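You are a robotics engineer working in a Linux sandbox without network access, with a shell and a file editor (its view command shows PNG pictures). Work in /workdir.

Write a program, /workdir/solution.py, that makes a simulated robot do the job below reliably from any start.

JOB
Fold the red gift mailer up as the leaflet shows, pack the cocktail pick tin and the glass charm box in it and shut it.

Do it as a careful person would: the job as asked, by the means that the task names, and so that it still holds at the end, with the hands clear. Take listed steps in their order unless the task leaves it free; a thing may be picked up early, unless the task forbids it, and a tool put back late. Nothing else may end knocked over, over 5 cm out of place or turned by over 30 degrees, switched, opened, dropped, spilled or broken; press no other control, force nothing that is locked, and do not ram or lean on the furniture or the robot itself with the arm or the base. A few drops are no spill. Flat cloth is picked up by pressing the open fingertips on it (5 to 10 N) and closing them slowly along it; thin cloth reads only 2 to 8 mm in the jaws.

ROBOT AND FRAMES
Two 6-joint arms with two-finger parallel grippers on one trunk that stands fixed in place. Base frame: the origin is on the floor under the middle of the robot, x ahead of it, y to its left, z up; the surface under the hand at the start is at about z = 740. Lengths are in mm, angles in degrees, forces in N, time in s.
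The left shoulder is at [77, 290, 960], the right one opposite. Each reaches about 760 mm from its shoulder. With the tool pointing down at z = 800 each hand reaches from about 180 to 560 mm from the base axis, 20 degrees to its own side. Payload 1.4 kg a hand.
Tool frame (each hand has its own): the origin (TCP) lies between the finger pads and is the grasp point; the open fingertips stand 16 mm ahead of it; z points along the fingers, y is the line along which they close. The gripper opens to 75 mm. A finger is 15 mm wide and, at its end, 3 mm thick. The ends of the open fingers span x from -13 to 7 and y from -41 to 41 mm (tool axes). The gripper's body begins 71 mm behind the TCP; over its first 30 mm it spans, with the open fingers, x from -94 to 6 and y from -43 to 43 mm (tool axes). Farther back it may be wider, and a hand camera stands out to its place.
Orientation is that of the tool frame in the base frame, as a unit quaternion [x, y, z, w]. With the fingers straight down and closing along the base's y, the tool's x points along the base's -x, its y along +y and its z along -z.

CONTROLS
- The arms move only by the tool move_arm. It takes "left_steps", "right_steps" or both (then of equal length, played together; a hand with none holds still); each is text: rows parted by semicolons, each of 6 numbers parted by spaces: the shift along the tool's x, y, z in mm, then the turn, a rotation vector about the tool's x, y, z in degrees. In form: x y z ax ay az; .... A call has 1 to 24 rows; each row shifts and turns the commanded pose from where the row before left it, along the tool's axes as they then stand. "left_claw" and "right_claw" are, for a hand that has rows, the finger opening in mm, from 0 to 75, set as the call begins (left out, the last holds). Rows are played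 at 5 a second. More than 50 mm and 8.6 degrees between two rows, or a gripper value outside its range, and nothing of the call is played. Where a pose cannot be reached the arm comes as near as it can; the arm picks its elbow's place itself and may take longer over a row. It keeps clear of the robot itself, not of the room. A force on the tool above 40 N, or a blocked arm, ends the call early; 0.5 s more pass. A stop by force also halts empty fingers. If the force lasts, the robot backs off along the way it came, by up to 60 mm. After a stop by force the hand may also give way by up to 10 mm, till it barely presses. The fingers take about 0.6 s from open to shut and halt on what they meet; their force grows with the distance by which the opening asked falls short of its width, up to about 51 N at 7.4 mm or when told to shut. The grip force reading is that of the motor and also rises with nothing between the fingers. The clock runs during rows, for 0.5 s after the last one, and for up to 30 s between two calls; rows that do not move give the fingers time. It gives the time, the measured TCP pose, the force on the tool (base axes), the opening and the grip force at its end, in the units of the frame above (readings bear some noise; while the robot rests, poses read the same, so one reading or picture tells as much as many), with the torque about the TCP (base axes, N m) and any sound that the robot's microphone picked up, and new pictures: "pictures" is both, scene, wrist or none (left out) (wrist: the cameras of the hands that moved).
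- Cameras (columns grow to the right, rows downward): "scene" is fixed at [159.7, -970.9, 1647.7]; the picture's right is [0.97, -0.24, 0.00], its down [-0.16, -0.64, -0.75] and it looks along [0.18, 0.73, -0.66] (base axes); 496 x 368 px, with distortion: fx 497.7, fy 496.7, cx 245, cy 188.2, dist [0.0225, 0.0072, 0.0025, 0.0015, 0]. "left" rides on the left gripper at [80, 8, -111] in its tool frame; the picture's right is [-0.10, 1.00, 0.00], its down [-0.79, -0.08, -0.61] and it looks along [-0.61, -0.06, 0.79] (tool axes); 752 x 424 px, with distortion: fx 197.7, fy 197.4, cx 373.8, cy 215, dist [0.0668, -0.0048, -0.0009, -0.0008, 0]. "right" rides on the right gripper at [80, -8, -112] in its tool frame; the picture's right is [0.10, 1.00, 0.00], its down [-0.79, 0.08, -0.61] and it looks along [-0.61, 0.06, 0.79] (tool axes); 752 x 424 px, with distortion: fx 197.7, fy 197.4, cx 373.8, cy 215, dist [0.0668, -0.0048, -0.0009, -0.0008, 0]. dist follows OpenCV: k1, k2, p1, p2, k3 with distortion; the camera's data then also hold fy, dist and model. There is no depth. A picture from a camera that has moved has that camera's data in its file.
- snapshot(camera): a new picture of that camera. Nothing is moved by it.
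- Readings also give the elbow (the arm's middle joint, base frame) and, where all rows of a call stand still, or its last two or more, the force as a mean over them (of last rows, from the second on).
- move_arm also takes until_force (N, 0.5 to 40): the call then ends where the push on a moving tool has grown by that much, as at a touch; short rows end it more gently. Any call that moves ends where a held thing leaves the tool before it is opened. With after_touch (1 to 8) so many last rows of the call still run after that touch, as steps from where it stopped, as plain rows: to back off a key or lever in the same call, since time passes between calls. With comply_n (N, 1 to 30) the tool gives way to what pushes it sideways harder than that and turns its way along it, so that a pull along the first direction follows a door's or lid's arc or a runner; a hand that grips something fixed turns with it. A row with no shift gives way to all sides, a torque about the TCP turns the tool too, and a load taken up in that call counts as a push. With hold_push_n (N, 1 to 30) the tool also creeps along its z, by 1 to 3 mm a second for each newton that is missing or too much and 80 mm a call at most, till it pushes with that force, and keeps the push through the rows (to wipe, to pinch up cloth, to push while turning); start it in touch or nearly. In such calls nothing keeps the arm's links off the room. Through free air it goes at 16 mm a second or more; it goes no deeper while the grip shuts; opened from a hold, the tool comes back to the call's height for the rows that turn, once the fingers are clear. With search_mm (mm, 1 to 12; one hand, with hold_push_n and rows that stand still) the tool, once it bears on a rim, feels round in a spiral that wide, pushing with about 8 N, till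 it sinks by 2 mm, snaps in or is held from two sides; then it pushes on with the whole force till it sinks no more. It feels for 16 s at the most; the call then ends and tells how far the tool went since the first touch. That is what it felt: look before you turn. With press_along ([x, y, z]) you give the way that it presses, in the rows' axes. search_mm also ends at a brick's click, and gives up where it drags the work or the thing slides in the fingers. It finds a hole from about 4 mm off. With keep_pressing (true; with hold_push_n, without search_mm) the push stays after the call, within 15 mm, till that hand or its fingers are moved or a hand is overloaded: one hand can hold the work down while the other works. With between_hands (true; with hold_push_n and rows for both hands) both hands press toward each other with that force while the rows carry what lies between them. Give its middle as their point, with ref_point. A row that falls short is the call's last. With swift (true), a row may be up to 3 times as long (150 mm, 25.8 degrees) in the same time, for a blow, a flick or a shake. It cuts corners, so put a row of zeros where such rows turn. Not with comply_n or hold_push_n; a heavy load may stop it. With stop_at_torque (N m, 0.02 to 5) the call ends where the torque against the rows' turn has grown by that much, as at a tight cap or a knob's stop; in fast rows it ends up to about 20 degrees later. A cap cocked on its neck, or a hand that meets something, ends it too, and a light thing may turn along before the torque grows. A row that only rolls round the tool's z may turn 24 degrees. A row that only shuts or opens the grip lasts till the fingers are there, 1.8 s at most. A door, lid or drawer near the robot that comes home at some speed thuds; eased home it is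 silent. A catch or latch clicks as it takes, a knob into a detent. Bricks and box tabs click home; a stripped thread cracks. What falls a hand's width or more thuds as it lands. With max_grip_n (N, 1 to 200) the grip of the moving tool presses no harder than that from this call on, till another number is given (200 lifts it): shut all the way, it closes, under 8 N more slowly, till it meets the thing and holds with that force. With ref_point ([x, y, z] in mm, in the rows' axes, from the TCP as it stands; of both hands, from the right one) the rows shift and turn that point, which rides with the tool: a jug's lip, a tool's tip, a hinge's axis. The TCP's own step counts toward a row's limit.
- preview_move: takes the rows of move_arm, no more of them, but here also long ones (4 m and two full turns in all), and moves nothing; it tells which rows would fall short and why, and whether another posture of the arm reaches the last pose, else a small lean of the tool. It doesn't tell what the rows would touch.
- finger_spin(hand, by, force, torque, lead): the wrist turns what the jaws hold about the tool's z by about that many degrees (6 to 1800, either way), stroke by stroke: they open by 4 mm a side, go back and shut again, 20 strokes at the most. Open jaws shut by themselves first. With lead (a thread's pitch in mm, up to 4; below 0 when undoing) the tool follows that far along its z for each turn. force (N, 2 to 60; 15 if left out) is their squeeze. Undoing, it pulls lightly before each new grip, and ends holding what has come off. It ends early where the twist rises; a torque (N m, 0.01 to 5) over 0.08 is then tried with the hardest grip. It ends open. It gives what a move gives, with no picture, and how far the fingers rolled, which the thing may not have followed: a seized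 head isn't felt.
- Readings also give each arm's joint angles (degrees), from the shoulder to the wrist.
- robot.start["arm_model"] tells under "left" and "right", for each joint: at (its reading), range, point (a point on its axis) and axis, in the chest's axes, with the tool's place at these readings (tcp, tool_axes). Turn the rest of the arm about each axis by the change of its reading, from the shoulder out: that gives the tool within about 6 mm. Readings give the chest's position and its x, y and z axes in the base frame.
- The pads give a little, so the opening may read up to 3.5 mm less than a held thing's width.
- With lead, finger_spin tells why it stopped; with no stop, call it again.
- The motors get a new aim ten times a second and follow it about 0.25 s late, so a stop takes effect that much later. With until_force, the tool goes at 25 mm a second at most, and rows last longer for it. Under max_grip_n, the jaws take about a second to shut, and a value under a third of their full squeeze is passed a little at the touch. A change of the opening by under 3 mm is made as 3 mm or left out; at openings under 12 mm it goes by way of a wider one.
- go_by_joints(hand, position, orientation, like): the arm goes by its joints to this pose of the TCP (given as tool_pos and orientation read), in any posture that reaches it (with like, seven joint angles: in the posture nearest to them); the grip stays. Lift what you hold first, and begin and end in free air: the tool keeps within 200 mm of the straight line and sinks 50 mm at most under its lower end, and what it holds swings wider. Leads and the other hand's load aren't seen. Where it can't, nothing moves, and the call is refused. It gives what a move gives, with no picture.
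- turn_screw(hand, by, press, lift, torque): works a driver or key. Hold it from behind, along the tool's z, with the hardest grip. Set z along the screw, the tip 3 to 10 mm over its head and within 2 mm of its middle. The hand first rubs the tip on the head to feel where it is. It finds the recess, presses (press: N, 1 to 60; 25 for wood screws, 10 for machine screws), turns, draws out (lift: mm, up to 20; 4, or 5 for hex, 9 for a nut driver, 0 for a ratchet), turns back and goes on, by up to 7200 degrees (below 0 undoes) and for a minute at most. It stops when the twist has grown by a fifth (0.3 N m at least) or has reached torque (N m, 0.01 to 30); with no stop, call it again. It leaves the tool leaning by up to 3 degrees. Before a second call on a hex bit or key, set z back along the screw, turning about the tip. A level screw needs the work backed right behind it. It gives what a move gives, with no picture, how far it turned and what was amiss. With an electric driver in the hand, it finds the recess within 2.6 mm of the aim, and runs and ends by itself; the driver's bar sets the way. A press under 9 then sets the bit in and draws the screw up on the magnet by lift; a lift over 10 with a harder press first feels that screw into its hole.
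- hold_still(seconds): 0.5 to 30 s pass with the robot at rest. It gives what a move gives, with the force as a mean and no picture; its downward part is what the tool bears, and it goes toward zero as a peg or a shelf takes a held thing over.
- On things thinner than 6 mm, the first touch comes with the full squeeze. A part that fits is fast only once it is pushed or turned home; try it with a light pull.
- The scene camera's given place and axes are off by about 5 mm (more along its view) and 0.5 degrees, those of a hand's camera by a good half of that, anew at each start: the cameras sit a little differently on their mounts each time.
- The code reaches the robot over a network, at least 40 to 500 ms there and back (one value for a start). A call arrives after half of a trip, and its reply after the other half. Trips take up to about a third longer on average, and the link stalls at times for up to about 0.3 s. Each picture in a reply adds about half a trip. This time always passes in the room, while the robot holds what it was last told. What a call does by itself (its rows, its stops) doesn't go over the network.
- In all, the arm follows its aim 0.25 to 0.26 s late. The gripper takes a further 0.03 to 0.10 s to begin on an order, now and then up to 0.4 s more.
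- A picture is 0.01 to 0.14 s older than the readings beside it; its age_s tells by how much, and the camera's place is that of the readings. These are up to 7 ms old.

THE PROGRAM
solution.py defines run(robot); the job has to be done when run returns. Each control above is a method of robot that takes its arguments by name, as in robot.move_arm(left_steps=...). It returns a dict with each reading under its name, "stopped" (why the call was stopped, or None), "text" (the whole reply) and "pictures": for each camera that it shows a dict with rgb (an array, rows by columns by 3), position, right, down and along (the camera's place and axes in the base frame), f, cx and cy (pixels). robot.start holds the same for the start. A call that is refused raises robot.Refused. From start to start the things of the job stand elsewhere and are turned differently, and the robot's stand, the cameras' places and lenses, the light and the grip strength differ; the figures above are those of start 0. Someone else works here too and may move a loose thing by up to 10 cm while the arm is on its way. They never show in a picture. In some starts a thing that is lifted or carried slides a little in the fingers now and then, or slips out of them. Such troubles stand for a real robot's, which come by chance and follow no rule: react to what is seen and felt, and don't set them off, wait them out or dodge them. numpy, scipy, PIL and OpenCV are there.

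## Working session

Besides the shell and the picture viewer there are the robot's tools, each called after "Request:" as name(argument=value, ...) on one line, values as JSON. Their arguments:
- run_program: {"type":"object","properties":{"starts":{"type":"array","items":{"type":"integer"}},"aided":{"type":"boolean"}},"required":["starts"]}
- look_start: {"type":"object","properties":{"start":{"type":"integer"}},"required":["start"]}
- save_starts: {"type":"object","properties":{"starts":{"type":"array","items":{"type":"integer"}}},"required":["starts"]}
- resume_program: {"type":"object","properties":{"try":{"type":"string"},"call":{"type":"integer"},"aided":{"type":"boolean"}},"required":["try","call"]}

Start 0 reads:
clock: 0.0
left_tool_pos: [309.1, 133.3, 952.5]
left_orientation: [0.002, 1.0, 0.003, 0.007]
left_ft_force: [-0.6, -0.1, 0.4]
left_moment: [0.03, -0.01, 0.03]
left_opening: 75.1
left_finger_force: 0.1
left_joint angles: [30.0, 13.9, 0.0, 95.0, 70.5, 90.7, 29.7]
left_elbow: [132.9, 258.1, 1216.1]
right_tool_pos: [355.8, -170.8, 952.9]
right_orientation: [0.0, 1.0, 0.007, 0.003]
right_ft_force: [0.6, -0.7, 0.3]
right_moment: [0.03, -0.01, -0.02]
right_opening: 75.1
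right_finger_force: 0.0
right_joint angles: [20.5, 19.9, 0.0, 87.3, 72.3, 89.3, 20.5]
right_elbow: [163.0, -262.0, 1208.1]
chest position: [-0.0, -0.2, 959.9]
chest axes: [[1.0, -0.0004, 0.0], [0.0004, 1.0, 0.0], [0.0, 0.0, 1.0]]
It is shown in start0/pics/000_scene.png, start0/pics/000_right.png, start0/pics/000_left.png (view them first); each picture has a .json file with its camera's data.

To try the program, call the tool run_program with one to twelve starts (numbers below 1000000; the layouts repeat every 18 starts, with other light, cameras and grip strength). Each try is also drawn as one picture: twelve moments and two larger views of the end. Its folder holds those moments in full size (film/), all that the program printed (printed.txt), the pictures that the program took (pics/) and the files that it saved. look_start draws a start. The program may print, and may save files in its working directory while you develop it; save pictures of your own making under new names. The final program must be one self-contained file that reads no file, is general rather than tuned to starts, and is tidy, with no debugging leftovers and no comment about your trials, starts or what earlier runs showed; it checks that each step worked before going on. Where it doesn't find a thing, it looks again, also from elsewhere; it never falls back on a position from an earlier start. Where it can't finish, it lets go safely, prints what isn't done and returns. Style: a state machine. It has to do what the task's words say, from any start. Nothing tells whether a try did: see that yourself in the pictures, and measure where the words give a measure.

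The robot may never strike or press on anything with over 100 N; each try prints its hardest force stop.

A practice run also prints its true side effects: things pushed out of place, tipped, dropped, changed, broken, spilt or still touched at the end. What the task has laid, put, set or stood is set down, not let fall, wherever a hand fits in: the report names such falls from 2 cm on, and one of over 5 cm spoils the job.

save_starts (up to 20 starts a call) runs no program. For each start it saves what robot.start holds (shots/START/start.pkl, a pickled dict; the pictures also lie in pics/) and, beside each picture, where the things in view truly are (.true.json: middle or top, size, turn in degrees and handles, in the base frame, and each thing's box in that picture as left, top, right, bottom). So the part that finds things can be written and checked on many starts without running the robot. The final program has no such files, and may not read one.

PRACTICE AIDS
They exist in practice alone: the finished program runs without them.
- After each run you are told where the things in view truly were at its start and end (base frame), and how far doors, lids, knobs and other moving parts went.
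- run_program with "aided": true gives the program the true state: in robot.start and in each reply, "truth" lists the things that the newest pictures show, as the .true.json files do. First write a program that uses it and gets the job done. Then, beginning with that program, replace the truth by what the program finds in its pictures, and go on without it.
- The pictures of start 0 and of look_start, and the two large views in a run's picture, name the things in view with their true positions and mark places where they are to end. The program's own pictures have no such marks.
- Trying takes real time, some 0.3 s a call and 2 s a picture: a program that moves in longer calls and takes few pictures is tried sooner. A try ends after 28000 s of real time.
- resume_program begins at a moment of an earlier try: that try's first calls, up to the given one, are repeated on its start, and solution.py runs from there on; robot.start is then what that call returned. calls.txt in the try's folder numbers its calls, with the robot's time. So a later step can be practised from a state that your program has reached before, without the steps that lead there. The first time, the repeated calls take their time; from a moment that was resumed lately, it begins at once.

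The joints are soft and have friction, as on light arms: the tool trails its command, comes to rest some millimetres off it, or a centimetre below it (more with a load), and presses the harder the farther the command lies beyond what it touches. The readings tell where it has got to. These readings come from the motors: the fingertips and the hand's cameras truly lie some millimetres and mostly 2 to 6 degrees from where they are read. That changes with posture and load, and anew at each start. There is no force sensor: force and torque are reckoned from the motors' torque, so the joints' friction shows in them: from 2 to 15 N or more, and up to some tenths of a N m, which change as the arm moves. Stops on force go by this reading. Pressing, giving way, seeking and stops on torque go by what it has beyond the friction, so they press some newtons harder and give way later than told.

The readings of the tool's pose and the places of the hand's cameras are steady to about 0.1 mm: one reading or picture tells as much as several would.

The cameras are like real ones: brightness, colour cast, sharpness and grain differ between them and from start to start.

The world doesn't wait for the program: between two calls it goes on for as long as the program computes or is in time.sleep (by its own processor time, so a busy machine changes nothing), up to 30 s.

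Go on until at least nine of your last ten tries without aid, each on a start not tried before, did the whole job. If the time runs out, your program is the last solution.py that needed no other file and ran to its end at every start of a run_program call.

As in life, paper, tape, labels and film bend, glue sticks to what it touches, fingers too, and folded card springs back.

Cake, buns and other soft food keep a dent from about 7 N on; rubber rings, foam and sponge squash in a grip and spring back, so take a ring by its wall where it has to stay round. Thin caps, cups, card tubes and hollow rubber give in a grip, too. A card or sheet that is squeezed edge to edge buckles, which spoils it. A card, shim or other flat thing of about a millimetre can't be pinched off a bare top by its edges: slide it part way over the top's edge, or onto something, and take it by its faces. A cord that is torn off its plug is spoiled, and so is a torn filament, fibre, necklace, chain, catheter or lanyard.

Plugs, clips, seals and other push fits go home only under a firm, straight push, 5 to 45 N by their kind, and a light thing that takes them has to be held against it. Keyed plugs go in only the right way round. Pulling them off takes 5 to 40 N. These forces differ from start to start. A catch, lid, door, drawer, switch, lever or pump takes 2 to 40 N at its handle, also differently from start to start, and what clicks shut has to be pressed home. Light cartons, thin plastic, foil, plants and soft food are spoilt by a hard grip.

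```bash
cd /workdir; ls -laR . | head -50; cat start0/pics/*.json; nproc; free -g; python3 -V
```

```text
.:
total 16
drwxr-xr-x  4 agent agent 4096 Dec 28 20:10 .
drwxr-xr-x 22 root  root  4096 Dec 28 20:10 ..
drwxr-xr-x  2 agent agent 4096 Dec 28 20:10 pics
drwxr-xr-x  3 agent agent 4096 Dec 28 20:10 start0

./pics:
total 8
drwxr-xr-x 2 agent agent 4096 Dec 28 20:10 .
drwxr-xr-x 4 agent agent 4096 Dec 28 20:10 ..

./start0:
total 12
drwxr-xr-x 3 agent agent 4096 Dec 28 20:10 .
drwxr-xr-x 4 agent agent 4096 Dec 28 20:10 ..
drwxr-xr-x 2 agent agent 4096 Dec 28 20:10 pics

./start0/pics:
total 1248
drwxr-xr-x 2 agent agent   4096 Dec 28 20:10 .
drwxr-xr-x 3 agent agent   4096 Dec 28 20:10 ..
-rw-r--r-- 1 agent agent    272 Jan  1  1970 000_left.json
-rw-r--r-- 1 agent agent 492594 Jan  1  1970 000_left.png
-rw-r--r-- 1 agent agent    276 Jan  1  1970 000_right.json
-rw-r--r-- 1 agent agent 494060 Jan  1  1970 000_right.png
-rw-r--r-- 1 agent agent    271 Jan  1  1970 000_scene.json
-rw-r--r-- 1 agent agent 262876 Jan  1  1970 000_scene.png
{"position": [227.1, 141.0, 1063.2], "right": [0.1, 0.995, 0.0068], "down": [0.7778, -0.0825, 0.6231], "along": [0.6205, -0.057, -0.7822], "f": 197.7, "cx": 373.8, "cy": 215.0, "fy": 197.4, "dist": [0.0668, -0.0048, -0.0009, -0.0008, 0], "model": "radial", "age_s": 0.075}{"position": [275.4, -180.1, 1063.8], "right": [-0.0993, 0.9949, 0.0136], "down": [0.7839, 0.0699, 0.617], "along": [0.6129, 0.0719, -0.7869], "f": 197.7, "cx": 373.8, "cy": 215.0, "fy": 197.4, "dist": [0.0668, -0.0048, -0.0009, -0.0008, 0], "model": "radial", "age_s": 0.093}{"position": [159.7, -970.9, 1647.7], "right": [0.97, -0.2432, 0.0], "down": [-0.1597, -0.637, -0.7542], "along": [0.1834, 0.7315, -0.6567], "f": 497.7, "cx": 245.0, "cy": 188.2, "fy": 496.7, "dist":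 [0.0225, 0.0072, 0.0025, 0.0015, 0], "model": "radial", "age_s": 0.104}2
               total        used        free      shared  buff/cache   available
Mem:               3           0           3           0           0           3
Swap:              0           0           0
Python 3.13.15
```

View /workdir/start0/pics/000_scene.png

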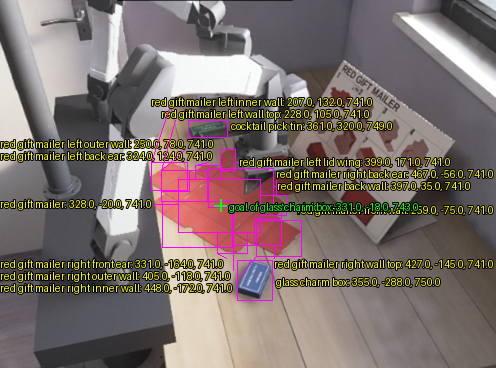

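View /workdir/start0/pics/000_right.png

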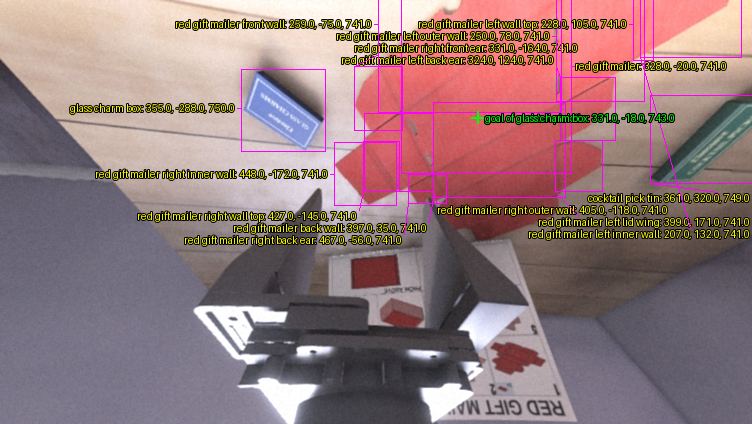

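View /workdir/start0/pics/000_left.png

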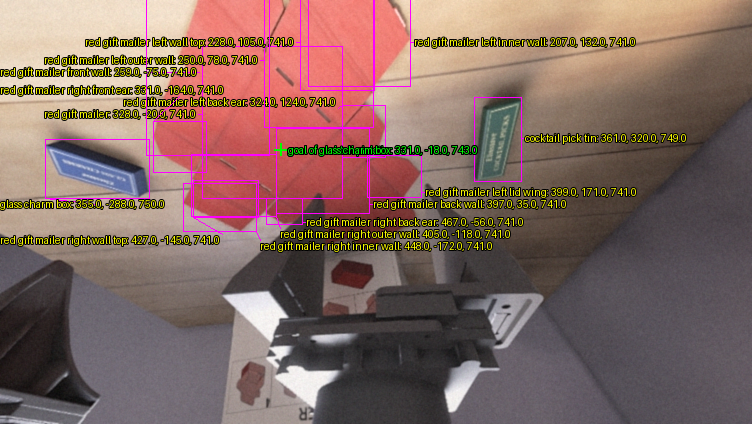

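Request:
save_starts(starts=[0,1,2,3,4,5,6,7,8,9,10,11,12,13,14,15,16,17])

```text
shots/0: start.pkl, pics/000_scene.true.json, pics/000_right.true.json, pics/000_left.true.json
shots/1: start.pkl, pics/000_scene.true.json, pics/000_right.true.json, pics/000_left.true.json
shots/2: start.pkl, pics/000_scene.true.json, pics/000_right.true.json, pics/000_left.true.json
shots/3: start.pkl, pics/000_scene.true.json, pics/000_right.true.json, pics/000_left.true.json
shots/4: start.pkl, pics/000_scene.true.json, pics/000_right.true.json, pics/000_left.true.json
shots/5: start.pkl, pics/000_scene.true.json, pics/000_right.true.json, pics/000_left.true.json
shots/6: start.pkl, pics/000_scene.true.json, pics/000_right.true.json, pics/000_left.true.json
shots/7: start.pkl, pics/000_scene.true.json, pics/000_right.true.json, pics/000_left.true.json
shots/8: start.pkl, pics/000_scene.true.json, pics/000_right.true.json, pics/000_left.true.json
shots/9: start.pkl, pics/000_scene.true.json, pics/000_right.true.json, pics/000_left.true.json
shots/10: start.pkl, pics/000_scene.true.json, pics/000_right.true.json, pics/000_left.true.json
shots/11: start.pkl, pics/000_scene.true.json, pics/000_right.true.json, pics/000_left.true.json
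shots/12: start.pkl, pics/000_scene.true.json, pics/000_right.true.json, pics/000_left.true.json
shots/13: start.pkl, pics/000_scene.true.json, pics/000_right.true.json, pics/000_left.true.json
shots/14: start.pkl, pics/000_scene.true.json, pics/000_right.true.json, pics/000_left.true.json
shots/15: start.pkl, pics/000_scene.true.json, pics/000_right.true.json, pics/000_left.true.json
shots/16: start.pkl, pics/000_scene.true.json, pics/000_right.true.json, pics/000_left.true.json
shots/17: start.pkl, pics/000_scene.true.json, pics/000_right.true.json, pics/000_left.true.json
```

```bash
cd /workdir; ls shots/0 shots/0/pics; cat shots/0/pics/000_scene.true.json; echo; python3 -c "
import pickle
d=pickle.load(open('shots/0/start.pkl','rb'))
for k,v in d.items():
    if k=='pictures':
        for c,p in v.items():
            print(c,{a:(b if a!='rgb' else b.shape) for a,b in p.items()})
    else: print(k,':',v)
"
```

```text
shots/0:
pics
start.pkl

shots/0/pics:
000_left.json
000_left.png
000_left.true.json
000_right.json
000_right.png
000_right.true.json
000_scene.json
000_scene.png
000_scene.true.json
{"time_s": 0.0, "things": [{"name": "red gift mailer", "centre": [328.0, -20.0, 741.0], "size": [186.0, 113.0, 3.0], "yaw": -52.0, "tilt": 0, "foot_top_z": [740.0, 743.0], "box": [178, 179, 260, 232]}, {"name": "cocktail pick tin", "centre": [361.0, 320.0, 749.0], "size": [115.0, 42.0, 18.0], "yaw": -172.0, "tilt": 0, "foot_top_z": [740.0, 758.0], "box": [188, 120, 227, 137]}, {"name": "red gift mailer inside", "top": [331.0, -18.0, 743.0], "size": [142.0, 86.0], "yaw": -52.0}, {"name": "glass charm box", "centre": [355.0, -288.0, 750.0], "size": [85.0, 52.0, 20.0], "yaw": -124.0, "tilt": 0, "foot_top_z": [740.0, 760.0], "box": [237, 260, 272, 300]}, {"name": "red gift mailer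 left back ear", "centre": [324.0, 124.0, 741.0], "handles": [[309.0, 136.0, 741.0]], "moves": "turns", "axis": [0.78, 0.62, 0.0], "pivot": [341.0, 105.0, 741.0], "now": 0.0, "shut_open": [90.0, 0.0], "box": [195, 165, 221, 179]}, {"name": "red gift mailer right front ear", "centre": [331.0, -164.0, 741.0], "handles": [[346.0, -177.0, 741.0]], "moves": "turns", "axis": [-0.78, -0.62, 0.0], "pivot": [314.0, -146.0, 741.0], "now": -0.0, "shut_open": [90.0, 0.0], "box": [217, 232, 247, 253]}, {"name": "red gift mailer right outer wall", "centre": [405.0, -118.0, 741.0], "moves": "turns", "axis": [-0.78, -0.62, 0.0], "pivot": [386.0, -93.0, 741.0], "now": -0.0, "shut_open": [90.0, 0.0], "box": [233, 208, 281, 245]}, {"name": "red gift mailer right wall top", "centre": [427.0, -145.0, 741.0], "moves": "turns", "axis": [-0.78, -0.62, 0.0], "pivot": [425.0, -143.0, 741.0], "now": 0.0, "shut_open": [90.0, 0.0], "box": [254, 219, 281, 245]}, {"name": "red gift mailer left outer wall", "centre": [250.0, 78.0, 741.0], "moves": "turns", "axis": [0.78, 0.62, 0.0], "pivot": [270.0, 53.0, 741.0], "now": -0.0, "shut_open": [90.0, 0.0], "box": [161, 170, 207, 201]}, {"name": "red gift mailer left wall top", "centre": [228.0, 105.0, 741.0], "moves": "turns", "axis": [0.78, 0.62, 0.0], "pivot": [231.0, 102.0, 741.0], "now": 0.0, "shut_open": [90.0, 0.0], "box": [161, 170, 189, 191]}, {"name": "red gift mailer right inner wall", "centre": [448.0, -172.0, 741.0], "handles": [[463.0, -191.0, 741.0]], "moves": "turns", "axis": [-0.78, -0.62, 0.0], "pivot": [429.0, -148.0, 741.0], "now": 0.0, "shut_open": [90.0, 0.0], "box": [256, 220, 301, 256]}, {"name": "red gift mailer left lid wing", "centre": [399.0, 171.0, 741.0], "handles": [[394.0, 196.0, 741.0]], "moves": "turns", "axis": [0.78, 0.62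, 0.0], "pivot": [412.0, 151.0, 741.0], "now": 0.0, "shut_open": [90.0, 0.0], "box": [220, 149, 235, 170]}, {"name": "red gift mailer left inner wall", "centre": [207.0, 132.0, 741.0], "handles": [[193.0, 150.0, 741.0]], "moves": "turns", "axis": [0.78, 0.62, 0.0], "pivot": [226.0, 108.0, 741.0], "now": 0.0, "shut_open": [90.0, 0.0], "box": [151, 162, 187, 190]}, {"name": "red gift mailer back wall", "centre": [397.0, 35.0, 741.0], "moves": "turns", "axis": [0.62, -0.78, 0.0], "pivot": [372.0, 15.0, 741.0], "now": -0.0, "shut_open": [90.0, 0.0], "box": [208, 168, 273, 207]}, {"name": "red gift mailer front wall", "centre": [259.0, -75.0, 741.0], "moves": "turns", "axis": [-0.62, 0.78, 0.0], "pivot": [284.0, -55.0, 741.0], "now": 0.0, "shut_open": [90.0, 0.0], "box": [162, 201, 232, 247]}, {"name": "red gift mailer right back ear", "centre": [467.0, -56.0, 741.0], "handles": [[476.0, -74.0, 741.0]], "moves": "turns", "axis": [-0.78, -0.62, 0.0], "pivot": [453.0, -36.0, 741.0], "now": 0.0, "shut_open": [90.0, 0.0], "box": [260, 195, 286, 215]}]}
stopped : None
text : clock: 0.0
left_tool_pos: [309.1, 133.3, 952.5]
left_orientation: [0.002, 1.0, 0.003, 0.007]
left_ft_force: [-0.6, -0.1, 0.4]
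left_moment: [0.03, -0.01, 0.03]
left_opening: 75.1
left_finger_force: 0.1
left_joint angles: [30.0, 13.9, 0.0, 95.0, 70.5, 90.7, 29.7]
left_elbow: [132.9, 258.1, 1216.1]
right_tool_pos: [355.8, -170.8, 952.9]
right_orientation: [0.0, 1.0, 0.007, 0.003]
right_ft_force: [0.6, -0.7, 0.3]
right_moment: [0.03, -0.01, -0.02]
right_opening: 75.1
right_finger_force: 0.0
right_joint angles: [20.5, 19.9, 0.0, 87.3, 72.3, 89.3, 20.5]
right_elbow: [163.0, -262.0, 1208.1]
chest position: [-0.0, -0.2, 959.9]
chest axes: [[1.0, -0.0004, 0.0], [0.0004, 1.0, 0.0], [0.0, 0.0, 1.0]]
clock : 0.0
left_tool_pos : [309.1, 133.3, 952.5]
left_orientation : [0.002, 1.0, 0.003, 0.007]
left_ft_force : [-0.6, -0.1, 0.4]
left_moment : [0.03, -0.01, 0.03]
left_opening : 75.1
left_finger_force : 0.1
left_joint angles : [30.0, 13.9, 0.0, 95.0, 70.5, 90.7, 29.7]
left_elbow : [132.9, 258.1, 1216.1]
right_tool_pos : [355.8, -170.8, 952.9]
right_orientation : [0.0, 1.0, 0.007, 0.003]
right_ft_force : [0.6, -0.7, 0.3]
right_moment : [0.03, -0.01, -0.02]
right_opening : 75.1
right_finger_force : 0.0
right_joint angles : [20.5, 19.9, 0.0, 87.3, 72.3, 89.3, 20.5]
right_elbow : [163.0, -262.0, 1208.1]
chest position : [-0.0, -0.2, 959.9]
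chest axes : [[1.0, -0.0004, 0.0], [0.0004, 1.0, 0.0], [0.0, 0.0, 1.0]]
scene {'position': array([ 159.7, -970.9, 1647.7]), 'right': array([ 0.97  , -0.2432,  0.    ]), 'down': array([-0.1597, -0.637 , -0.7542]), 'along': array([ 0.1834,  0.7315, -0.6567]), 'f': 497.7, 'cx': 245.0, 'cy': 188.2, 'fy': 496.7, 'dist': array([0.0225, 0.0072, 0.0025, 0.0015, 0.    ]), 'model': 'radial', 'age_s': 0.104, 'rgb': (368, 496, 3)}
right {'position': array([ 275.4, -180.1, 1063.8]), 'right': array([-0.0993,  0.9949,  0.0136]), 'down': array([0.7839, 0.0699, 0.617 ]), 'along': array([ 0.6129,  0.0719, -0.7869]), 'f': 197.7, 'cx': 373.8, 'cy': 215.0, 'fy': 197.4, 'dist': array([ 0.0668, -0.0048, -0.0009, -0.0008,  0.    ]), 'model': 'radial', 'age_s': 0.093, 'rgb': (424, 752, 3)}
left {'position': array([ 227.1,  141. , 1063.2]), 'right': array([0.1   , 0.995 , 0.0068]), 'down': array([ 0.7778, -0.0825,  0.6231]), 'along': array([ 0.6205, -0.057 , -0.7822]), 'f': 197.7, 'cx': 373.8, 'cy': 215.0, 'fy': 197.4, 'dist': array([ 0.0668, -0.0048, -0.0009, -0.0008,  0.    ]), 'model': 'radial', 'age_s': 0.075, 'rgb': (424, 752, 3)}
arm_model : {'left': {'at': [29.97, 13.94, 0.0, 94.98, 70.52, 90.67, 29.75], 'range': [[-148.0, 173.0], [-88.0, 118.0], [0.0, 0.0], [2.0, 175.0], [-88.0, 88.0], [2.0, 178.0], [-118.0, 118.0]], 'point': [[60.0, 300.0, -40.9], [77.3, 290.0, 0.0], [77.3, 290.0, 0.0], [132.4, 258.2, 256.2], [350.1, 132.7, 233.5], [384.9, 112.7, 159.9], [351.2, 132.6, 124.2]], 'axis': [[0.0, 0.0, -1.0], [0.4995, 0.8663, 0.0], [0.0, 0.0, 0.0], [0.4995, 0.8663, 0.0], [0.4995, 0.8663, 0.0], [0.8663, -0.4995, 0.0096], [-0.0142, -0.0053, 0.9999]], 'slides': [False, False, False, False, False, False, False], 'tcp': [309.0, 133.5, -7.4], 'tool_axes': [[-0.9999, 0.0038, -0.0142], [0.0037, 1.0,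 0.0054], [0.0142, 0.0053, -0.9999]]}, 'right': {'at': [20.52, 19.85, 0.0, 87.32, 72.28, 89.31, 20.48], 'range': [[-148.0, 173.0], [-88.0, 118.0], [0.0, 0.0], [2.0, 175.0], [-88.0, 88.0], [2.0, 178.0], [-118.0, 118.0]], 'point': [[60.0, -300.0, -40.9], [78.7, -293.0, 0.0], [78.7, -293.0, 0.0], [162.7, -261.5, 248.3], [398.5, -173.3, 233.3], [436.2, -159.2, 159.7], [399.4, -172.6, 124.0]], 'axis': [[0.0, 0.0, 1.0], [-0.3505, 0.9366, 0.0], [0.0, 0.0, 0.0], [-0.3505, 0.9366, 0.0], [-0.3505, 0.9366, 0.0], [-0.9365, -0.3505, -0.0097], [0.0048, 0.0146, -0.9999]], 'slides': [False, False, False, False, False, False, False], 'tcp': [356.0, -170.7, -7.2], 'tool_axes': [[-1.0, -0.0006, -0.0048], [-0.0007, 0.9999, 0.0146], [0.0048, 0.0146, -0.9999]]}}
```

```bash
cd /workdir; mkdir -p v; python3 -c "
import pickle, numpy as np, cv2
ims=[]
for s in range(18):
    d=pickle.load(open(f'shots/{s}/start.pkl','rb'))
    ims.append(d['pictures']['scene']['rgb'])
for k in range(2):
    rows=[np.hstack(ims[k*9+i*3:k*9+i*3+3]) for i in range(3)]
    cv2.imwrite(f'v/scenes{k}.png',np.vstack(rows)[:,:,::-1])
d=pickle.load(open(f'shots/0/start.pkl','rb'))
cv2.imwrite('v/s0.png',cv2.resize(d['pictures']['scene']['rgb'],None,fx=3,fy=3,interpolation=cv2.INTER_CUBIC)[:,:,::-1])
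"
```

```text
(no output)
```

View /workdir/v/scenes0.png

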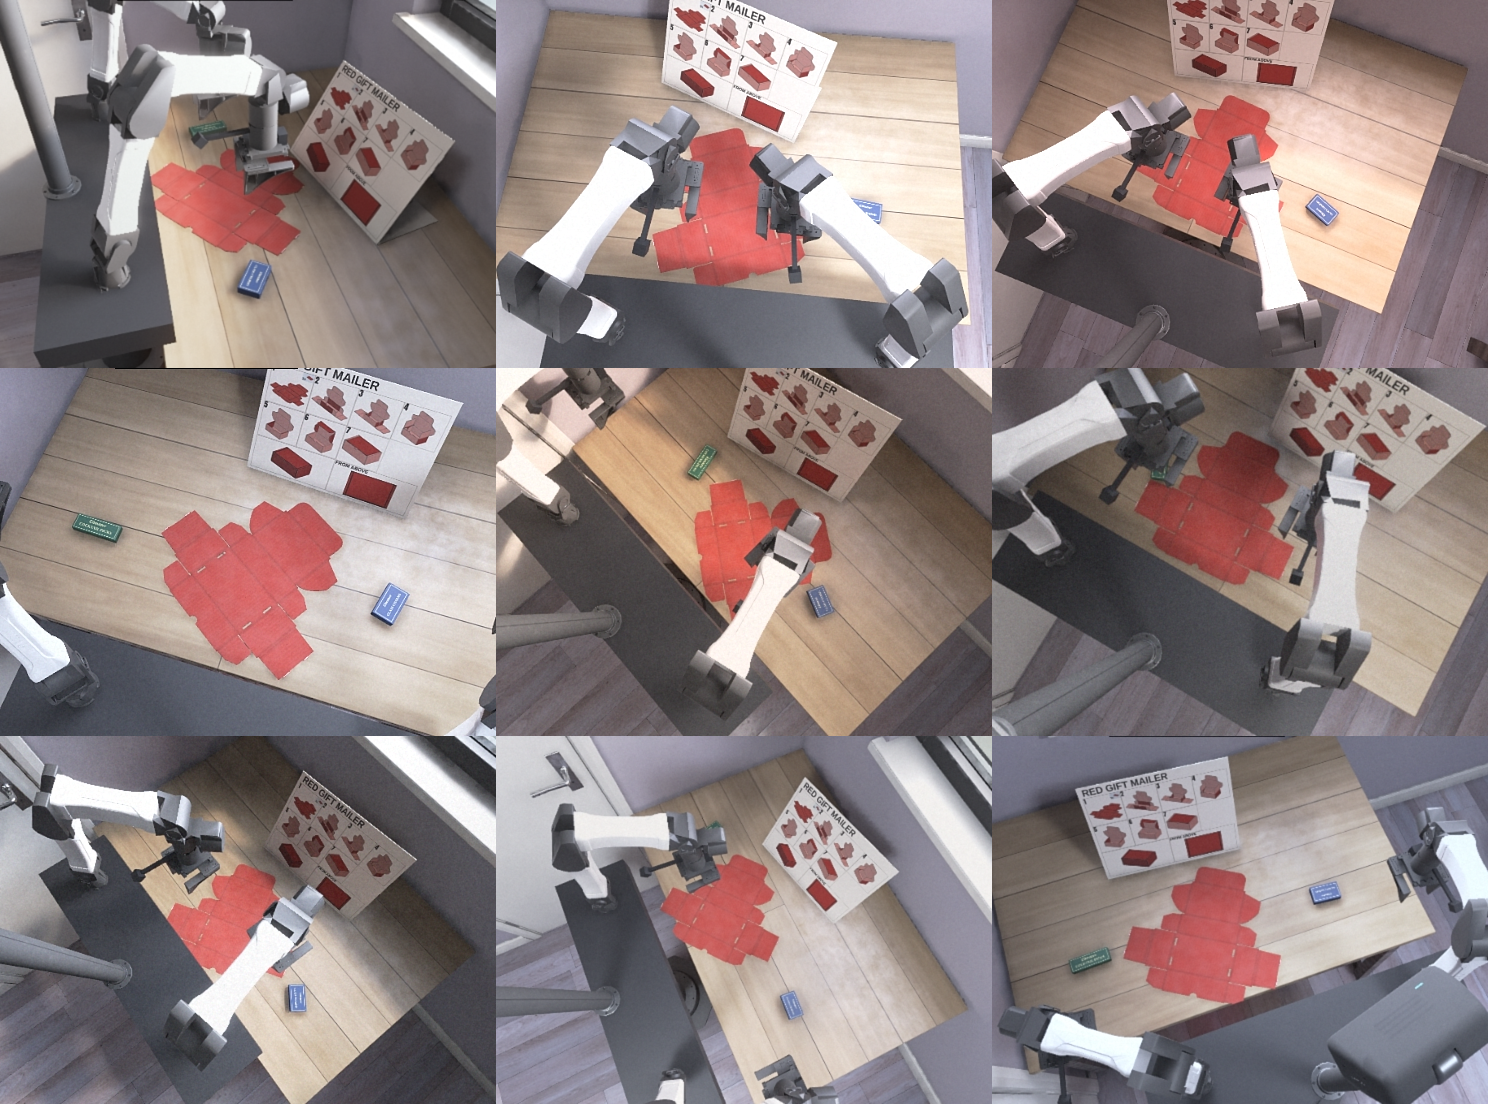

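View /workdir/v/scenes1.png

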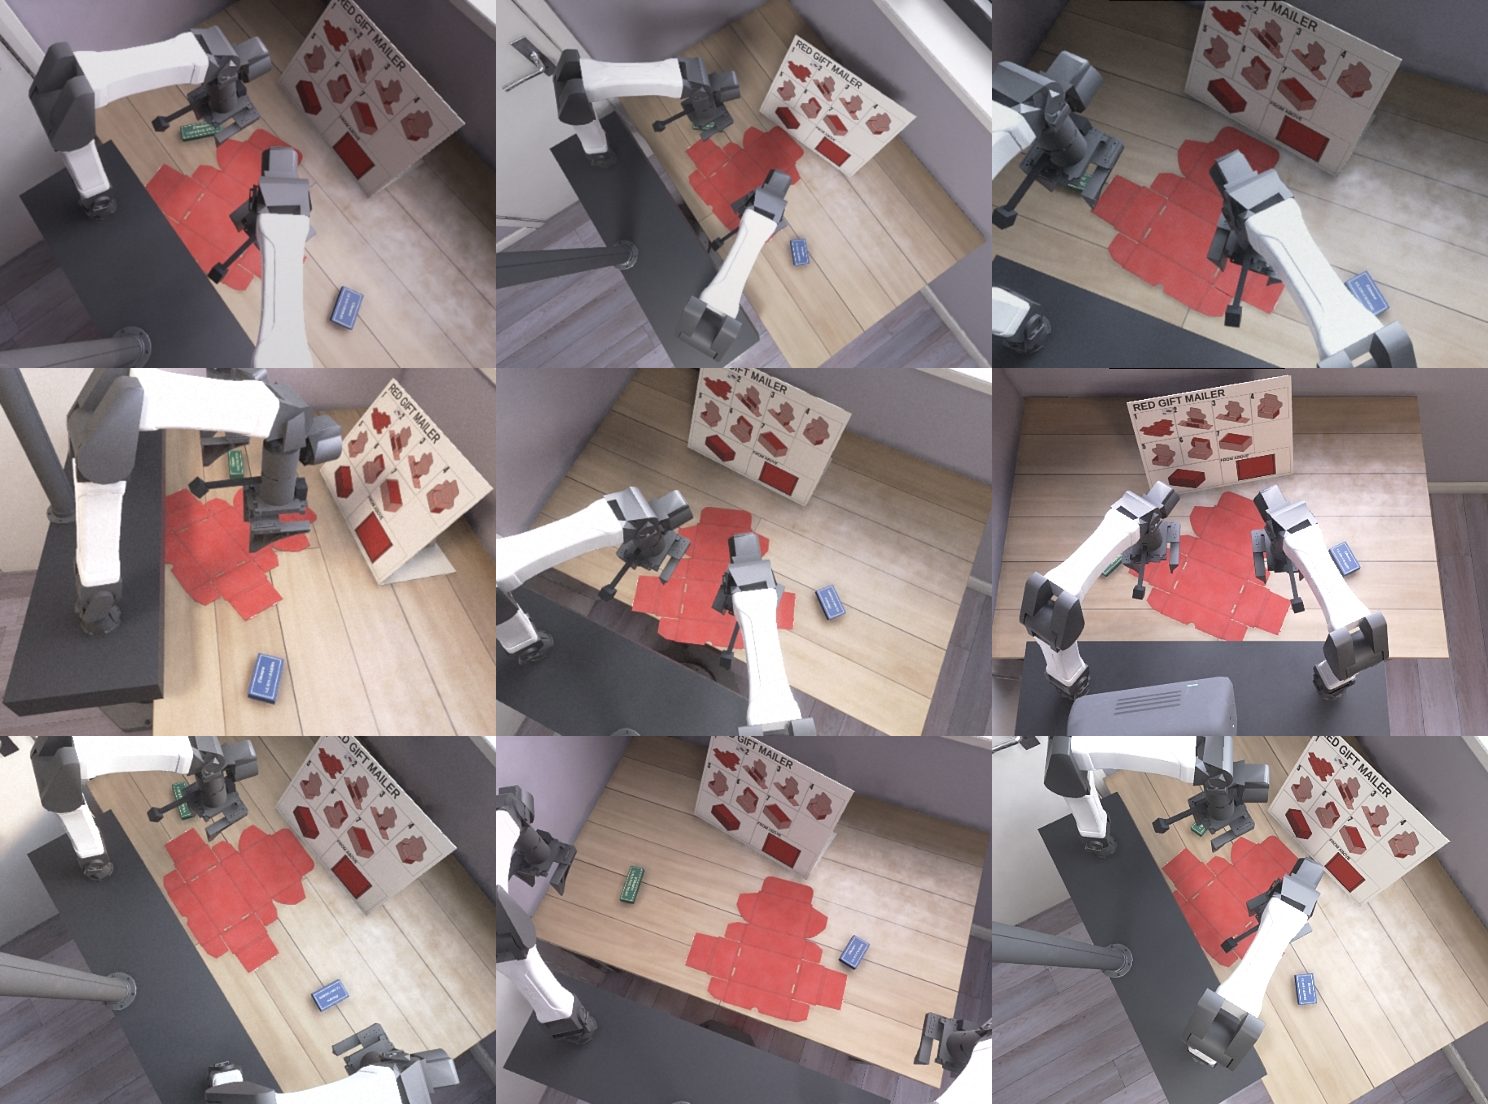

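View /workdir/v/s0.png

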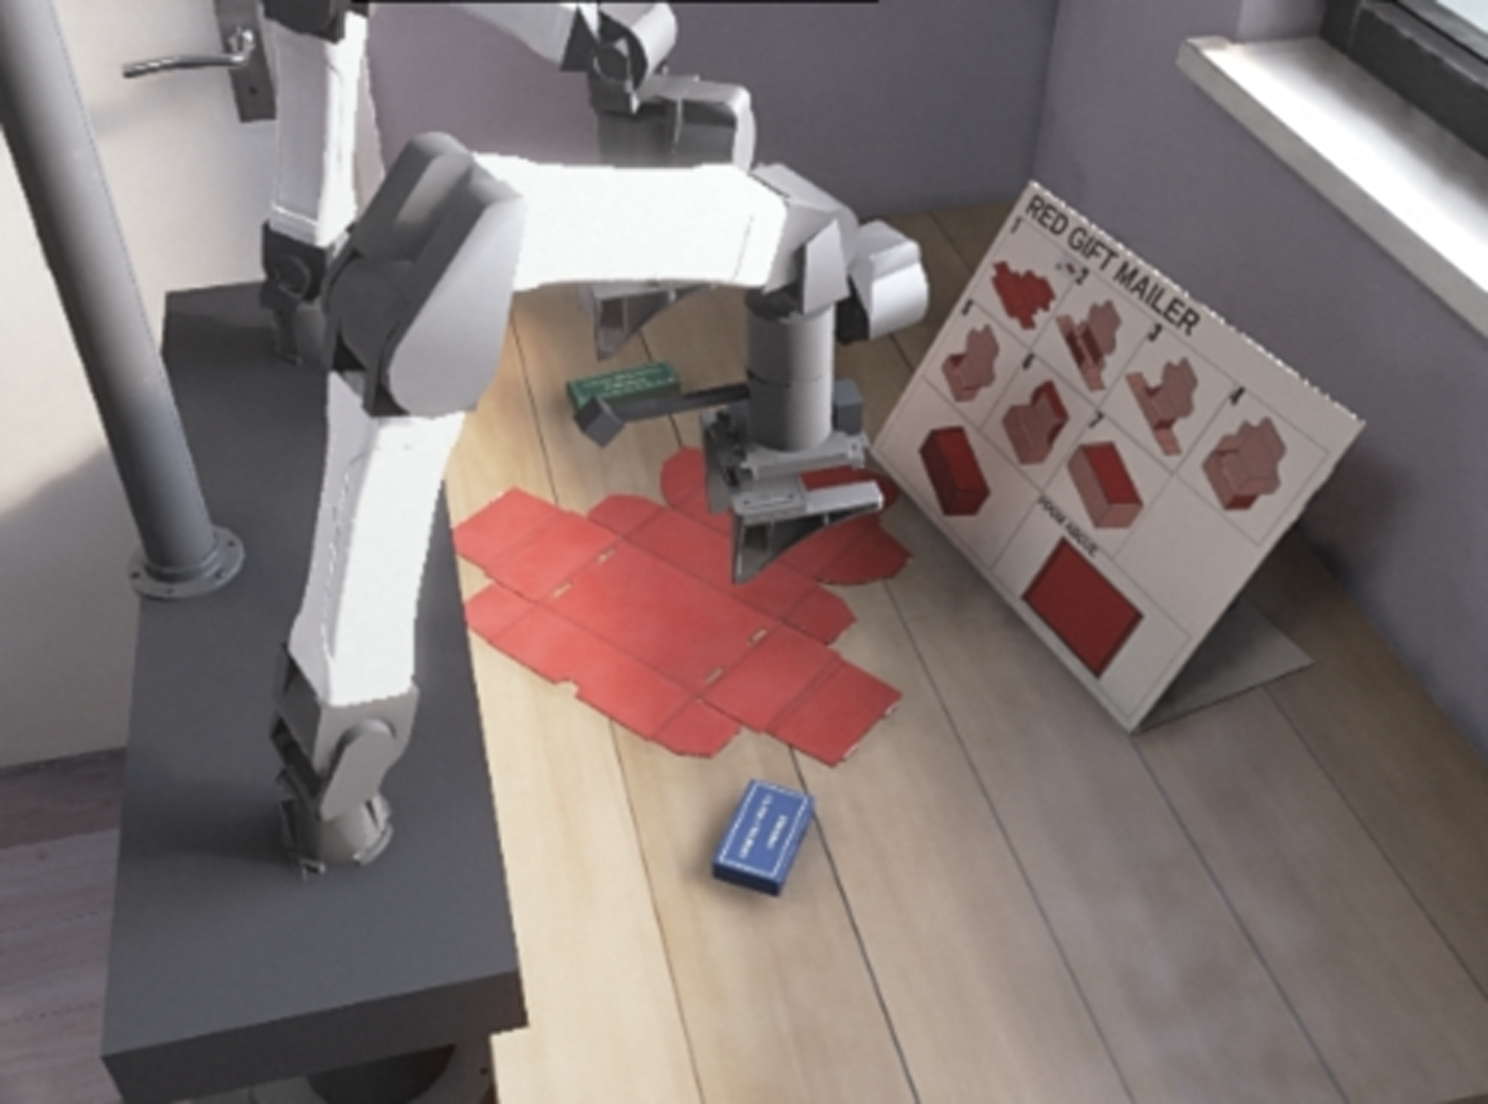

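```bash
cd /workdir; cat > geo0.py <<'E'
import json,glob,numpy as np,pickle
parts={}
for s in range(18):
    T={}
    for f in glob.glob(f'shots/{s}/pics/*.true.json'):
        for t in json.load(open(f))['things']: T[t['name']]=t
    m=T['red gift mailer']
    d=pickle.load(open(f'shots/{s}/start.pkl','rb'))
    g=lambda n:(T[n]['centre'],T[n]['size'],T[n]['yaw']) if n in T else None
    print(s,m['centre'],m['size'],m['yaw'],g('cocktail pick tin'),g('glass charm box'))
    print('    ',d['left_tool_pos'],d['right_tool_pos'],d['chest position'],[n for n in T if not n.startswith('red gift') and n not in('cocktail pick tin','glass charm box')])
    a=np.radians(m['yaw']);R=np.array([[np.cos(a),np.sin(a),0],[-np.sin(a),np.cos(a),0],[0,0,1]])
    c=np.array(m['centre'])
    for n,t in T.items():
        if 'pivot' in t:
            parts.setdefault(n,[]).append(np.r_[R@(t['centre']-c),R@(t['pivot']-c),R@t['axis'],R@(t['handles'][0]-c) if 'handles' in t else [0,0,0],t['shut_open']])
np.set_printoptions(precision=1,suppress=True,linewidth=200)
for n,v in sorted(parts.items()):
    print(f'{n[16:]:18s}',len(v),np.mean(v,0),np.std(v,0)[:6].max().round(1))
E
python3 geo0.py
python3 -c "
import pickle, numpy as np, cv2
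d=pickle.load(open(f'shots/3/start.pkl','rb'))
a=cv2.resize(d['pictures']['scene']['rgb'][0:160,235:475],None,fx=6,fy=6,interpolation=cv2.INTER_CUBIC)
cv2.imwrite('v/a.png',a[:,:,::-1])
"
```

```text
0 [328.0, -20.0, 741.0] [186.0, 113.0, 3.0] -52.0 ([361.0, 320.0, 749.0], [115.0, 42.0, 18.0], -172.0) ([355.0, -288.0, 750.0], [85.0, 52.0, 20.0], -124.0)
     [309.1, 133.3, 952.5] [355.8, -170.8, 952.9] [-0.0, -0.2, 959.9] []
1 [310.0, 40.0, 741.0] [186.0, 113.0, 3.0] -70.0 ([410.0, 389.0, 749.0], [115.0, 42.0, 18.0], 1.0) ([392.0, -275.0, 750.0], [85.0, 52.0, 20.0], -96.0)
     [284.5, 175.8, 999.5] [268.0, -47.1, 954.0] [0.1, 0.1, 960.0] []
2 [342.0, 15.0, 741.0] [186.0, 113.0, 3.0] -93.0 ([411.0, 360.0, 749.0], [115.0, 42.0, 18.0], 155.0) ([402.0, -323.0, 750.0], [85.0, 52.0, 20.0], 70.0)
     [311.8, 119.1, 953.5] [311.5, -104.2, 954.2] [0.0, 0.0, 959.9] []
3 [371.0, 92.0, 741.0] [186.0, 113.0, 3.0] -125.0 ([424.0, 456.0, 749.0], [115.0, 42.0, 18.0], -92.0) ([438.0, -262.0, 750.0], [85.0, 52.0, 20.0], -17.0)
     [270.3, 583.4, 953.8] [372.6, -455.3, 952.1] [-0.1, -0.1, 959.9] []
4 [353.0, -81.0, 741.0] [186.0, 113.0, 3.0] -123.0 ([463.0, 204.0, 749.0], [115.0, 42.0, 18.0], -164.0) ([432.0, -363.0, 750.0], [85.0, 52.0, 20.0], 69.0)
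     [291.0, 417.8, 951.9] [337.2, -205.3, 976.4] [-0.1, -0.1, 960.0] []
5 [307.0, 21.0, 741.0] [186.0, 113.0, 3.0] -86.0 ([403.0, 249.0, 749.0], [115.0, 42.0, 18.0], 23.0) ([314.0, -351.0, 750.0], [85.0, 52.0, 20.0], -1.0)
     [304.2, 143.7, 1019.9] [345.3, -191.7, 953.3] [-0.1, -0.1, 960.1] []
6 [286.0, -88.0, 741.0] [186.0, 113.0, 3.0] -60.0 ([405.0, 275.0, 749.0], [115.0, 42.0, 18.0], -53.0) ([350.0, -388.0, 750.0], [85.0, 52.0, 20.0], -126.0)
     [264.4, 66.7, 995.8] [314.4, -234.5, 1016.2] [-0.1, -0.0, 960.0] []
7 [379.0, 107.0, 741.0] [186.0, 113.0, 3.0] -51.0 ([495.0, 467.0, 749.0], [115.0, 42.0, 18.0], 14.0) ([486.0, -268.0, 750.0], [85.0, 52.0, 20.0], -95.0)
     [333.6, 213.3, 975.8] [294.0, -410.9, 950.9] [0.0, -0.0, 959.9] []
8 [391.0, 191.0, 741.0] [186.0, 113.0, 3.0] -121.0 ([486.0, 500.0, 749.0], [115.0, 42.0, 18.0], -88.0) ([456.0, -222.0, 750.0], [85.0, 52.0, 20.0], 85.0)
     [187.1, 530.1, 986.5] [306.6, -376.7, 952.8] [-0.1, 0.1, 960.0] ['door lever']
9 [267.0, 127.0, 741.0] [186.0, 113.0, 3.0] -71.0 ([376.0, 374.0, 749.0], [115.0, 42.0, 18.0], -24.0) ([388.0, -214.0, 750.0], [85.0, 52.0, 20.0], -150.0)
     [346.2, 269.5, 952.4] [274.6, -0.9, 982.5] [0.0, -0.0, 960.0] []
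10 [364.0, 6.0, 741.0] [186.0, 113.0, 3.0] -83.0 ([413.0, 258.0, 749.0], [115.0, 42.0, 18.0], -40.0) ([423.0, -311.0, 750.0], [85.0, 52.0, 20.0], -116.0)
     [352.5, 181.6, 953.0] [307.3, -131.4, 953.4] [0.2, -0.1, 960.1] []
11 [343.0, 128.0, 741.0] [186.0, 113.0, 3.0] -99.0 ([380.0, 416.0, 749.0], [115.0, 42.0, 18.0], -87.0) ([363.0, -256.0, 750.0], [85.0, 52.0, 20.0], -132.0)
     [280.6, 279.4, 1025.0] [274.9, -21.9, 952.9] [0.0, -0.0, 960.0] []
12 [269.0, -42.0, 741.0] [186.0, 113.0, 3.0] -63.0 ([361.0, 263.0, 749.0], [115.0, 42.0, 18.0], 87.0) ([351.0, -399.0, 750.0], [85.0, 52.0, 20.0], 68.0)
     [269.3, 54.2, 954.2] [342.7, -197.5, 953.4] [-0.1, -0.1, 960.1] []
13 [347.0, -16.0, 741.0] [186.0, 113.0, 3.0] -71.0 ([508.0, 275.0, 749.0], [115.0, 42.0, 18.0], 148.0) ([484.0, -308.0, 750.0], [85.0, 52.0, 20.0], 47.0)
     [315.2, 109.4, 953.9] [313.9, -113.8, 953.3] [0.1, -0.1, 959.9] []
14 [326.0, -2.0, 741.0] [186.0, 113.0, 3.0] -113.0 ([409.0, 259.0, 749.0], [115.0, 42.0, 18.0], 137.0) ([404.0, -378.0, 750.0], [85.0, 52.0, 20.0], -154.0)
     [316.4, 106.9, 953.6] [282.4, -179.3, 1010.7] [-0.0, -0.1, 960.1] []
15 [293.0, 103.0, 741.0] [186.0, 113.0, 3.0] -89.0 ([357.0, 416.0, 749.0], [115.0, 42.0, 18.0], -106.0) ([399.0, -287.0, 750.0], [85.0, 52.0, 20.0], 176.0)
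     [328.2, 220.1, 952.4] [297.8, -404.5, 953.0] [-0.1, -0.0, 960.0] []
16 [373.0, -68.0, 741.0] [186.0, 113.0, 3.0] -86.0 ([479.0, 395.0, 749.0], [115.0, 42.0, 18.0], -172.0) ([507.0, -287.0, 750.0], [85.0, 52.0, 20.0], -13.0)
     [337.6, 512.7, 954.0] [256.6, -474.8, 951.2] [0.1, -0.0, 960.0] []
17 [268.0, 10.0, 741.0] [186.0, 113.0, 3.0] -76.0 ([365.0, 291.0, 749.0], [115.0, 42.0, 18.0], 25.0) ([370.0, -314.0, 750.0], [85.0, 52.0, 20.0], -113.0)
     [305.3, 134.8, 993.2] [312.0, -116.3, 953.4] [-0.0, -0.1, 960.2] []
                   1 [-342.5 -558.1  280.  -345.4 -514.4  279.     0.9    0.5    0.  -259.6 -544.5  281.     0.    40. ] 0.0
back wall          14 [-0.  88.3  0.  -0.  56.4  0.   1.   0.   0.   0.   0.   0.  90.   0. ] 0.6
front wall         12 [  0.2 -87.8   0.    0.1 -56.5   0.   -1.   -0.    0.    0.    0.    0.   90.    0. ] 0.6
left back ear      14 [-115.2   86.5    0.   -90.    88.7    0.    -0.     1.     0.  -134.5   82.7    0.    90.     0. ] 0.6
left front ear     13 [-115.   -86.8    0.   -89.8  -88.8    0.    -0.     1.     0.  -134.2  -82.8    0.    90.     0. ] 0.6
left inner wall    17 [-194.3   -0.2    0.  -163.1   -0.1    0.    -0.     1.     0.  -217.4   -0.2    0.    90.     0. ] 0.8
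left lid wing      7 [-105.7  174.5    0.   -82.5  172.4    0.    -0.     1.     0.  -128.5  185.8    0.    90.     0. ] 1.1
left outer wall    16 [-125.    -0.2    0.   -93.3   -0.1    0.    -0.     1.     0.     0.     0.     0.    90.     0. ] 0.7
left wall top      15 [-159.9   -0.3    0.  -156.3   -0.     0.    -0.     1.     0.     0.     0.     0.    90.     0. ] 0.9
lid                4 [ -1.  174.2   0.   -0.4 119.4   0.    1.    0.    0.    0.    0.    0.   90.    0. ] 0.6
right back ear     16 [114.8  86.9   0.   89.9  88.8   0.    0.   -1.    0.  134.3  82.8   0.   90.    0. ] 0.7
right front ear    14 [115.  -86.5   0.   90.1 -88.5   0.    0.   -1.    0.  134.6 -82.6   0.   90.    0. ] 0.6
right inner wall   14 [194.2   0.2   0.  163.1   0.2   0.    0.   -1.    0.  217.4   0.3   0.   90.    0. ] 1.0
right lid wing     5 [105.3 175.1   0.   82.1 173.    0.    0.   -1.    0.  128.1 186.5   0.   90.    0. ] 0.8
right outer wall   16 [124.9   0.2   0.   93.3   0.2   0.    0.   -1.    0.    0.    0.    0.   90.    0. ] 0.8
right wall top     14 [159.8   0.2   0.  156.4   0.3   0.    0.   -1.    0.    0.    0.    0.   90.    0. ] 0.8
tuck flap          3 [ -1.1 257.4   0.   -0.7 229.1   0.    1.    0.    0.   -0.7 277.5   0.   90.    0. ] 0.7
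```

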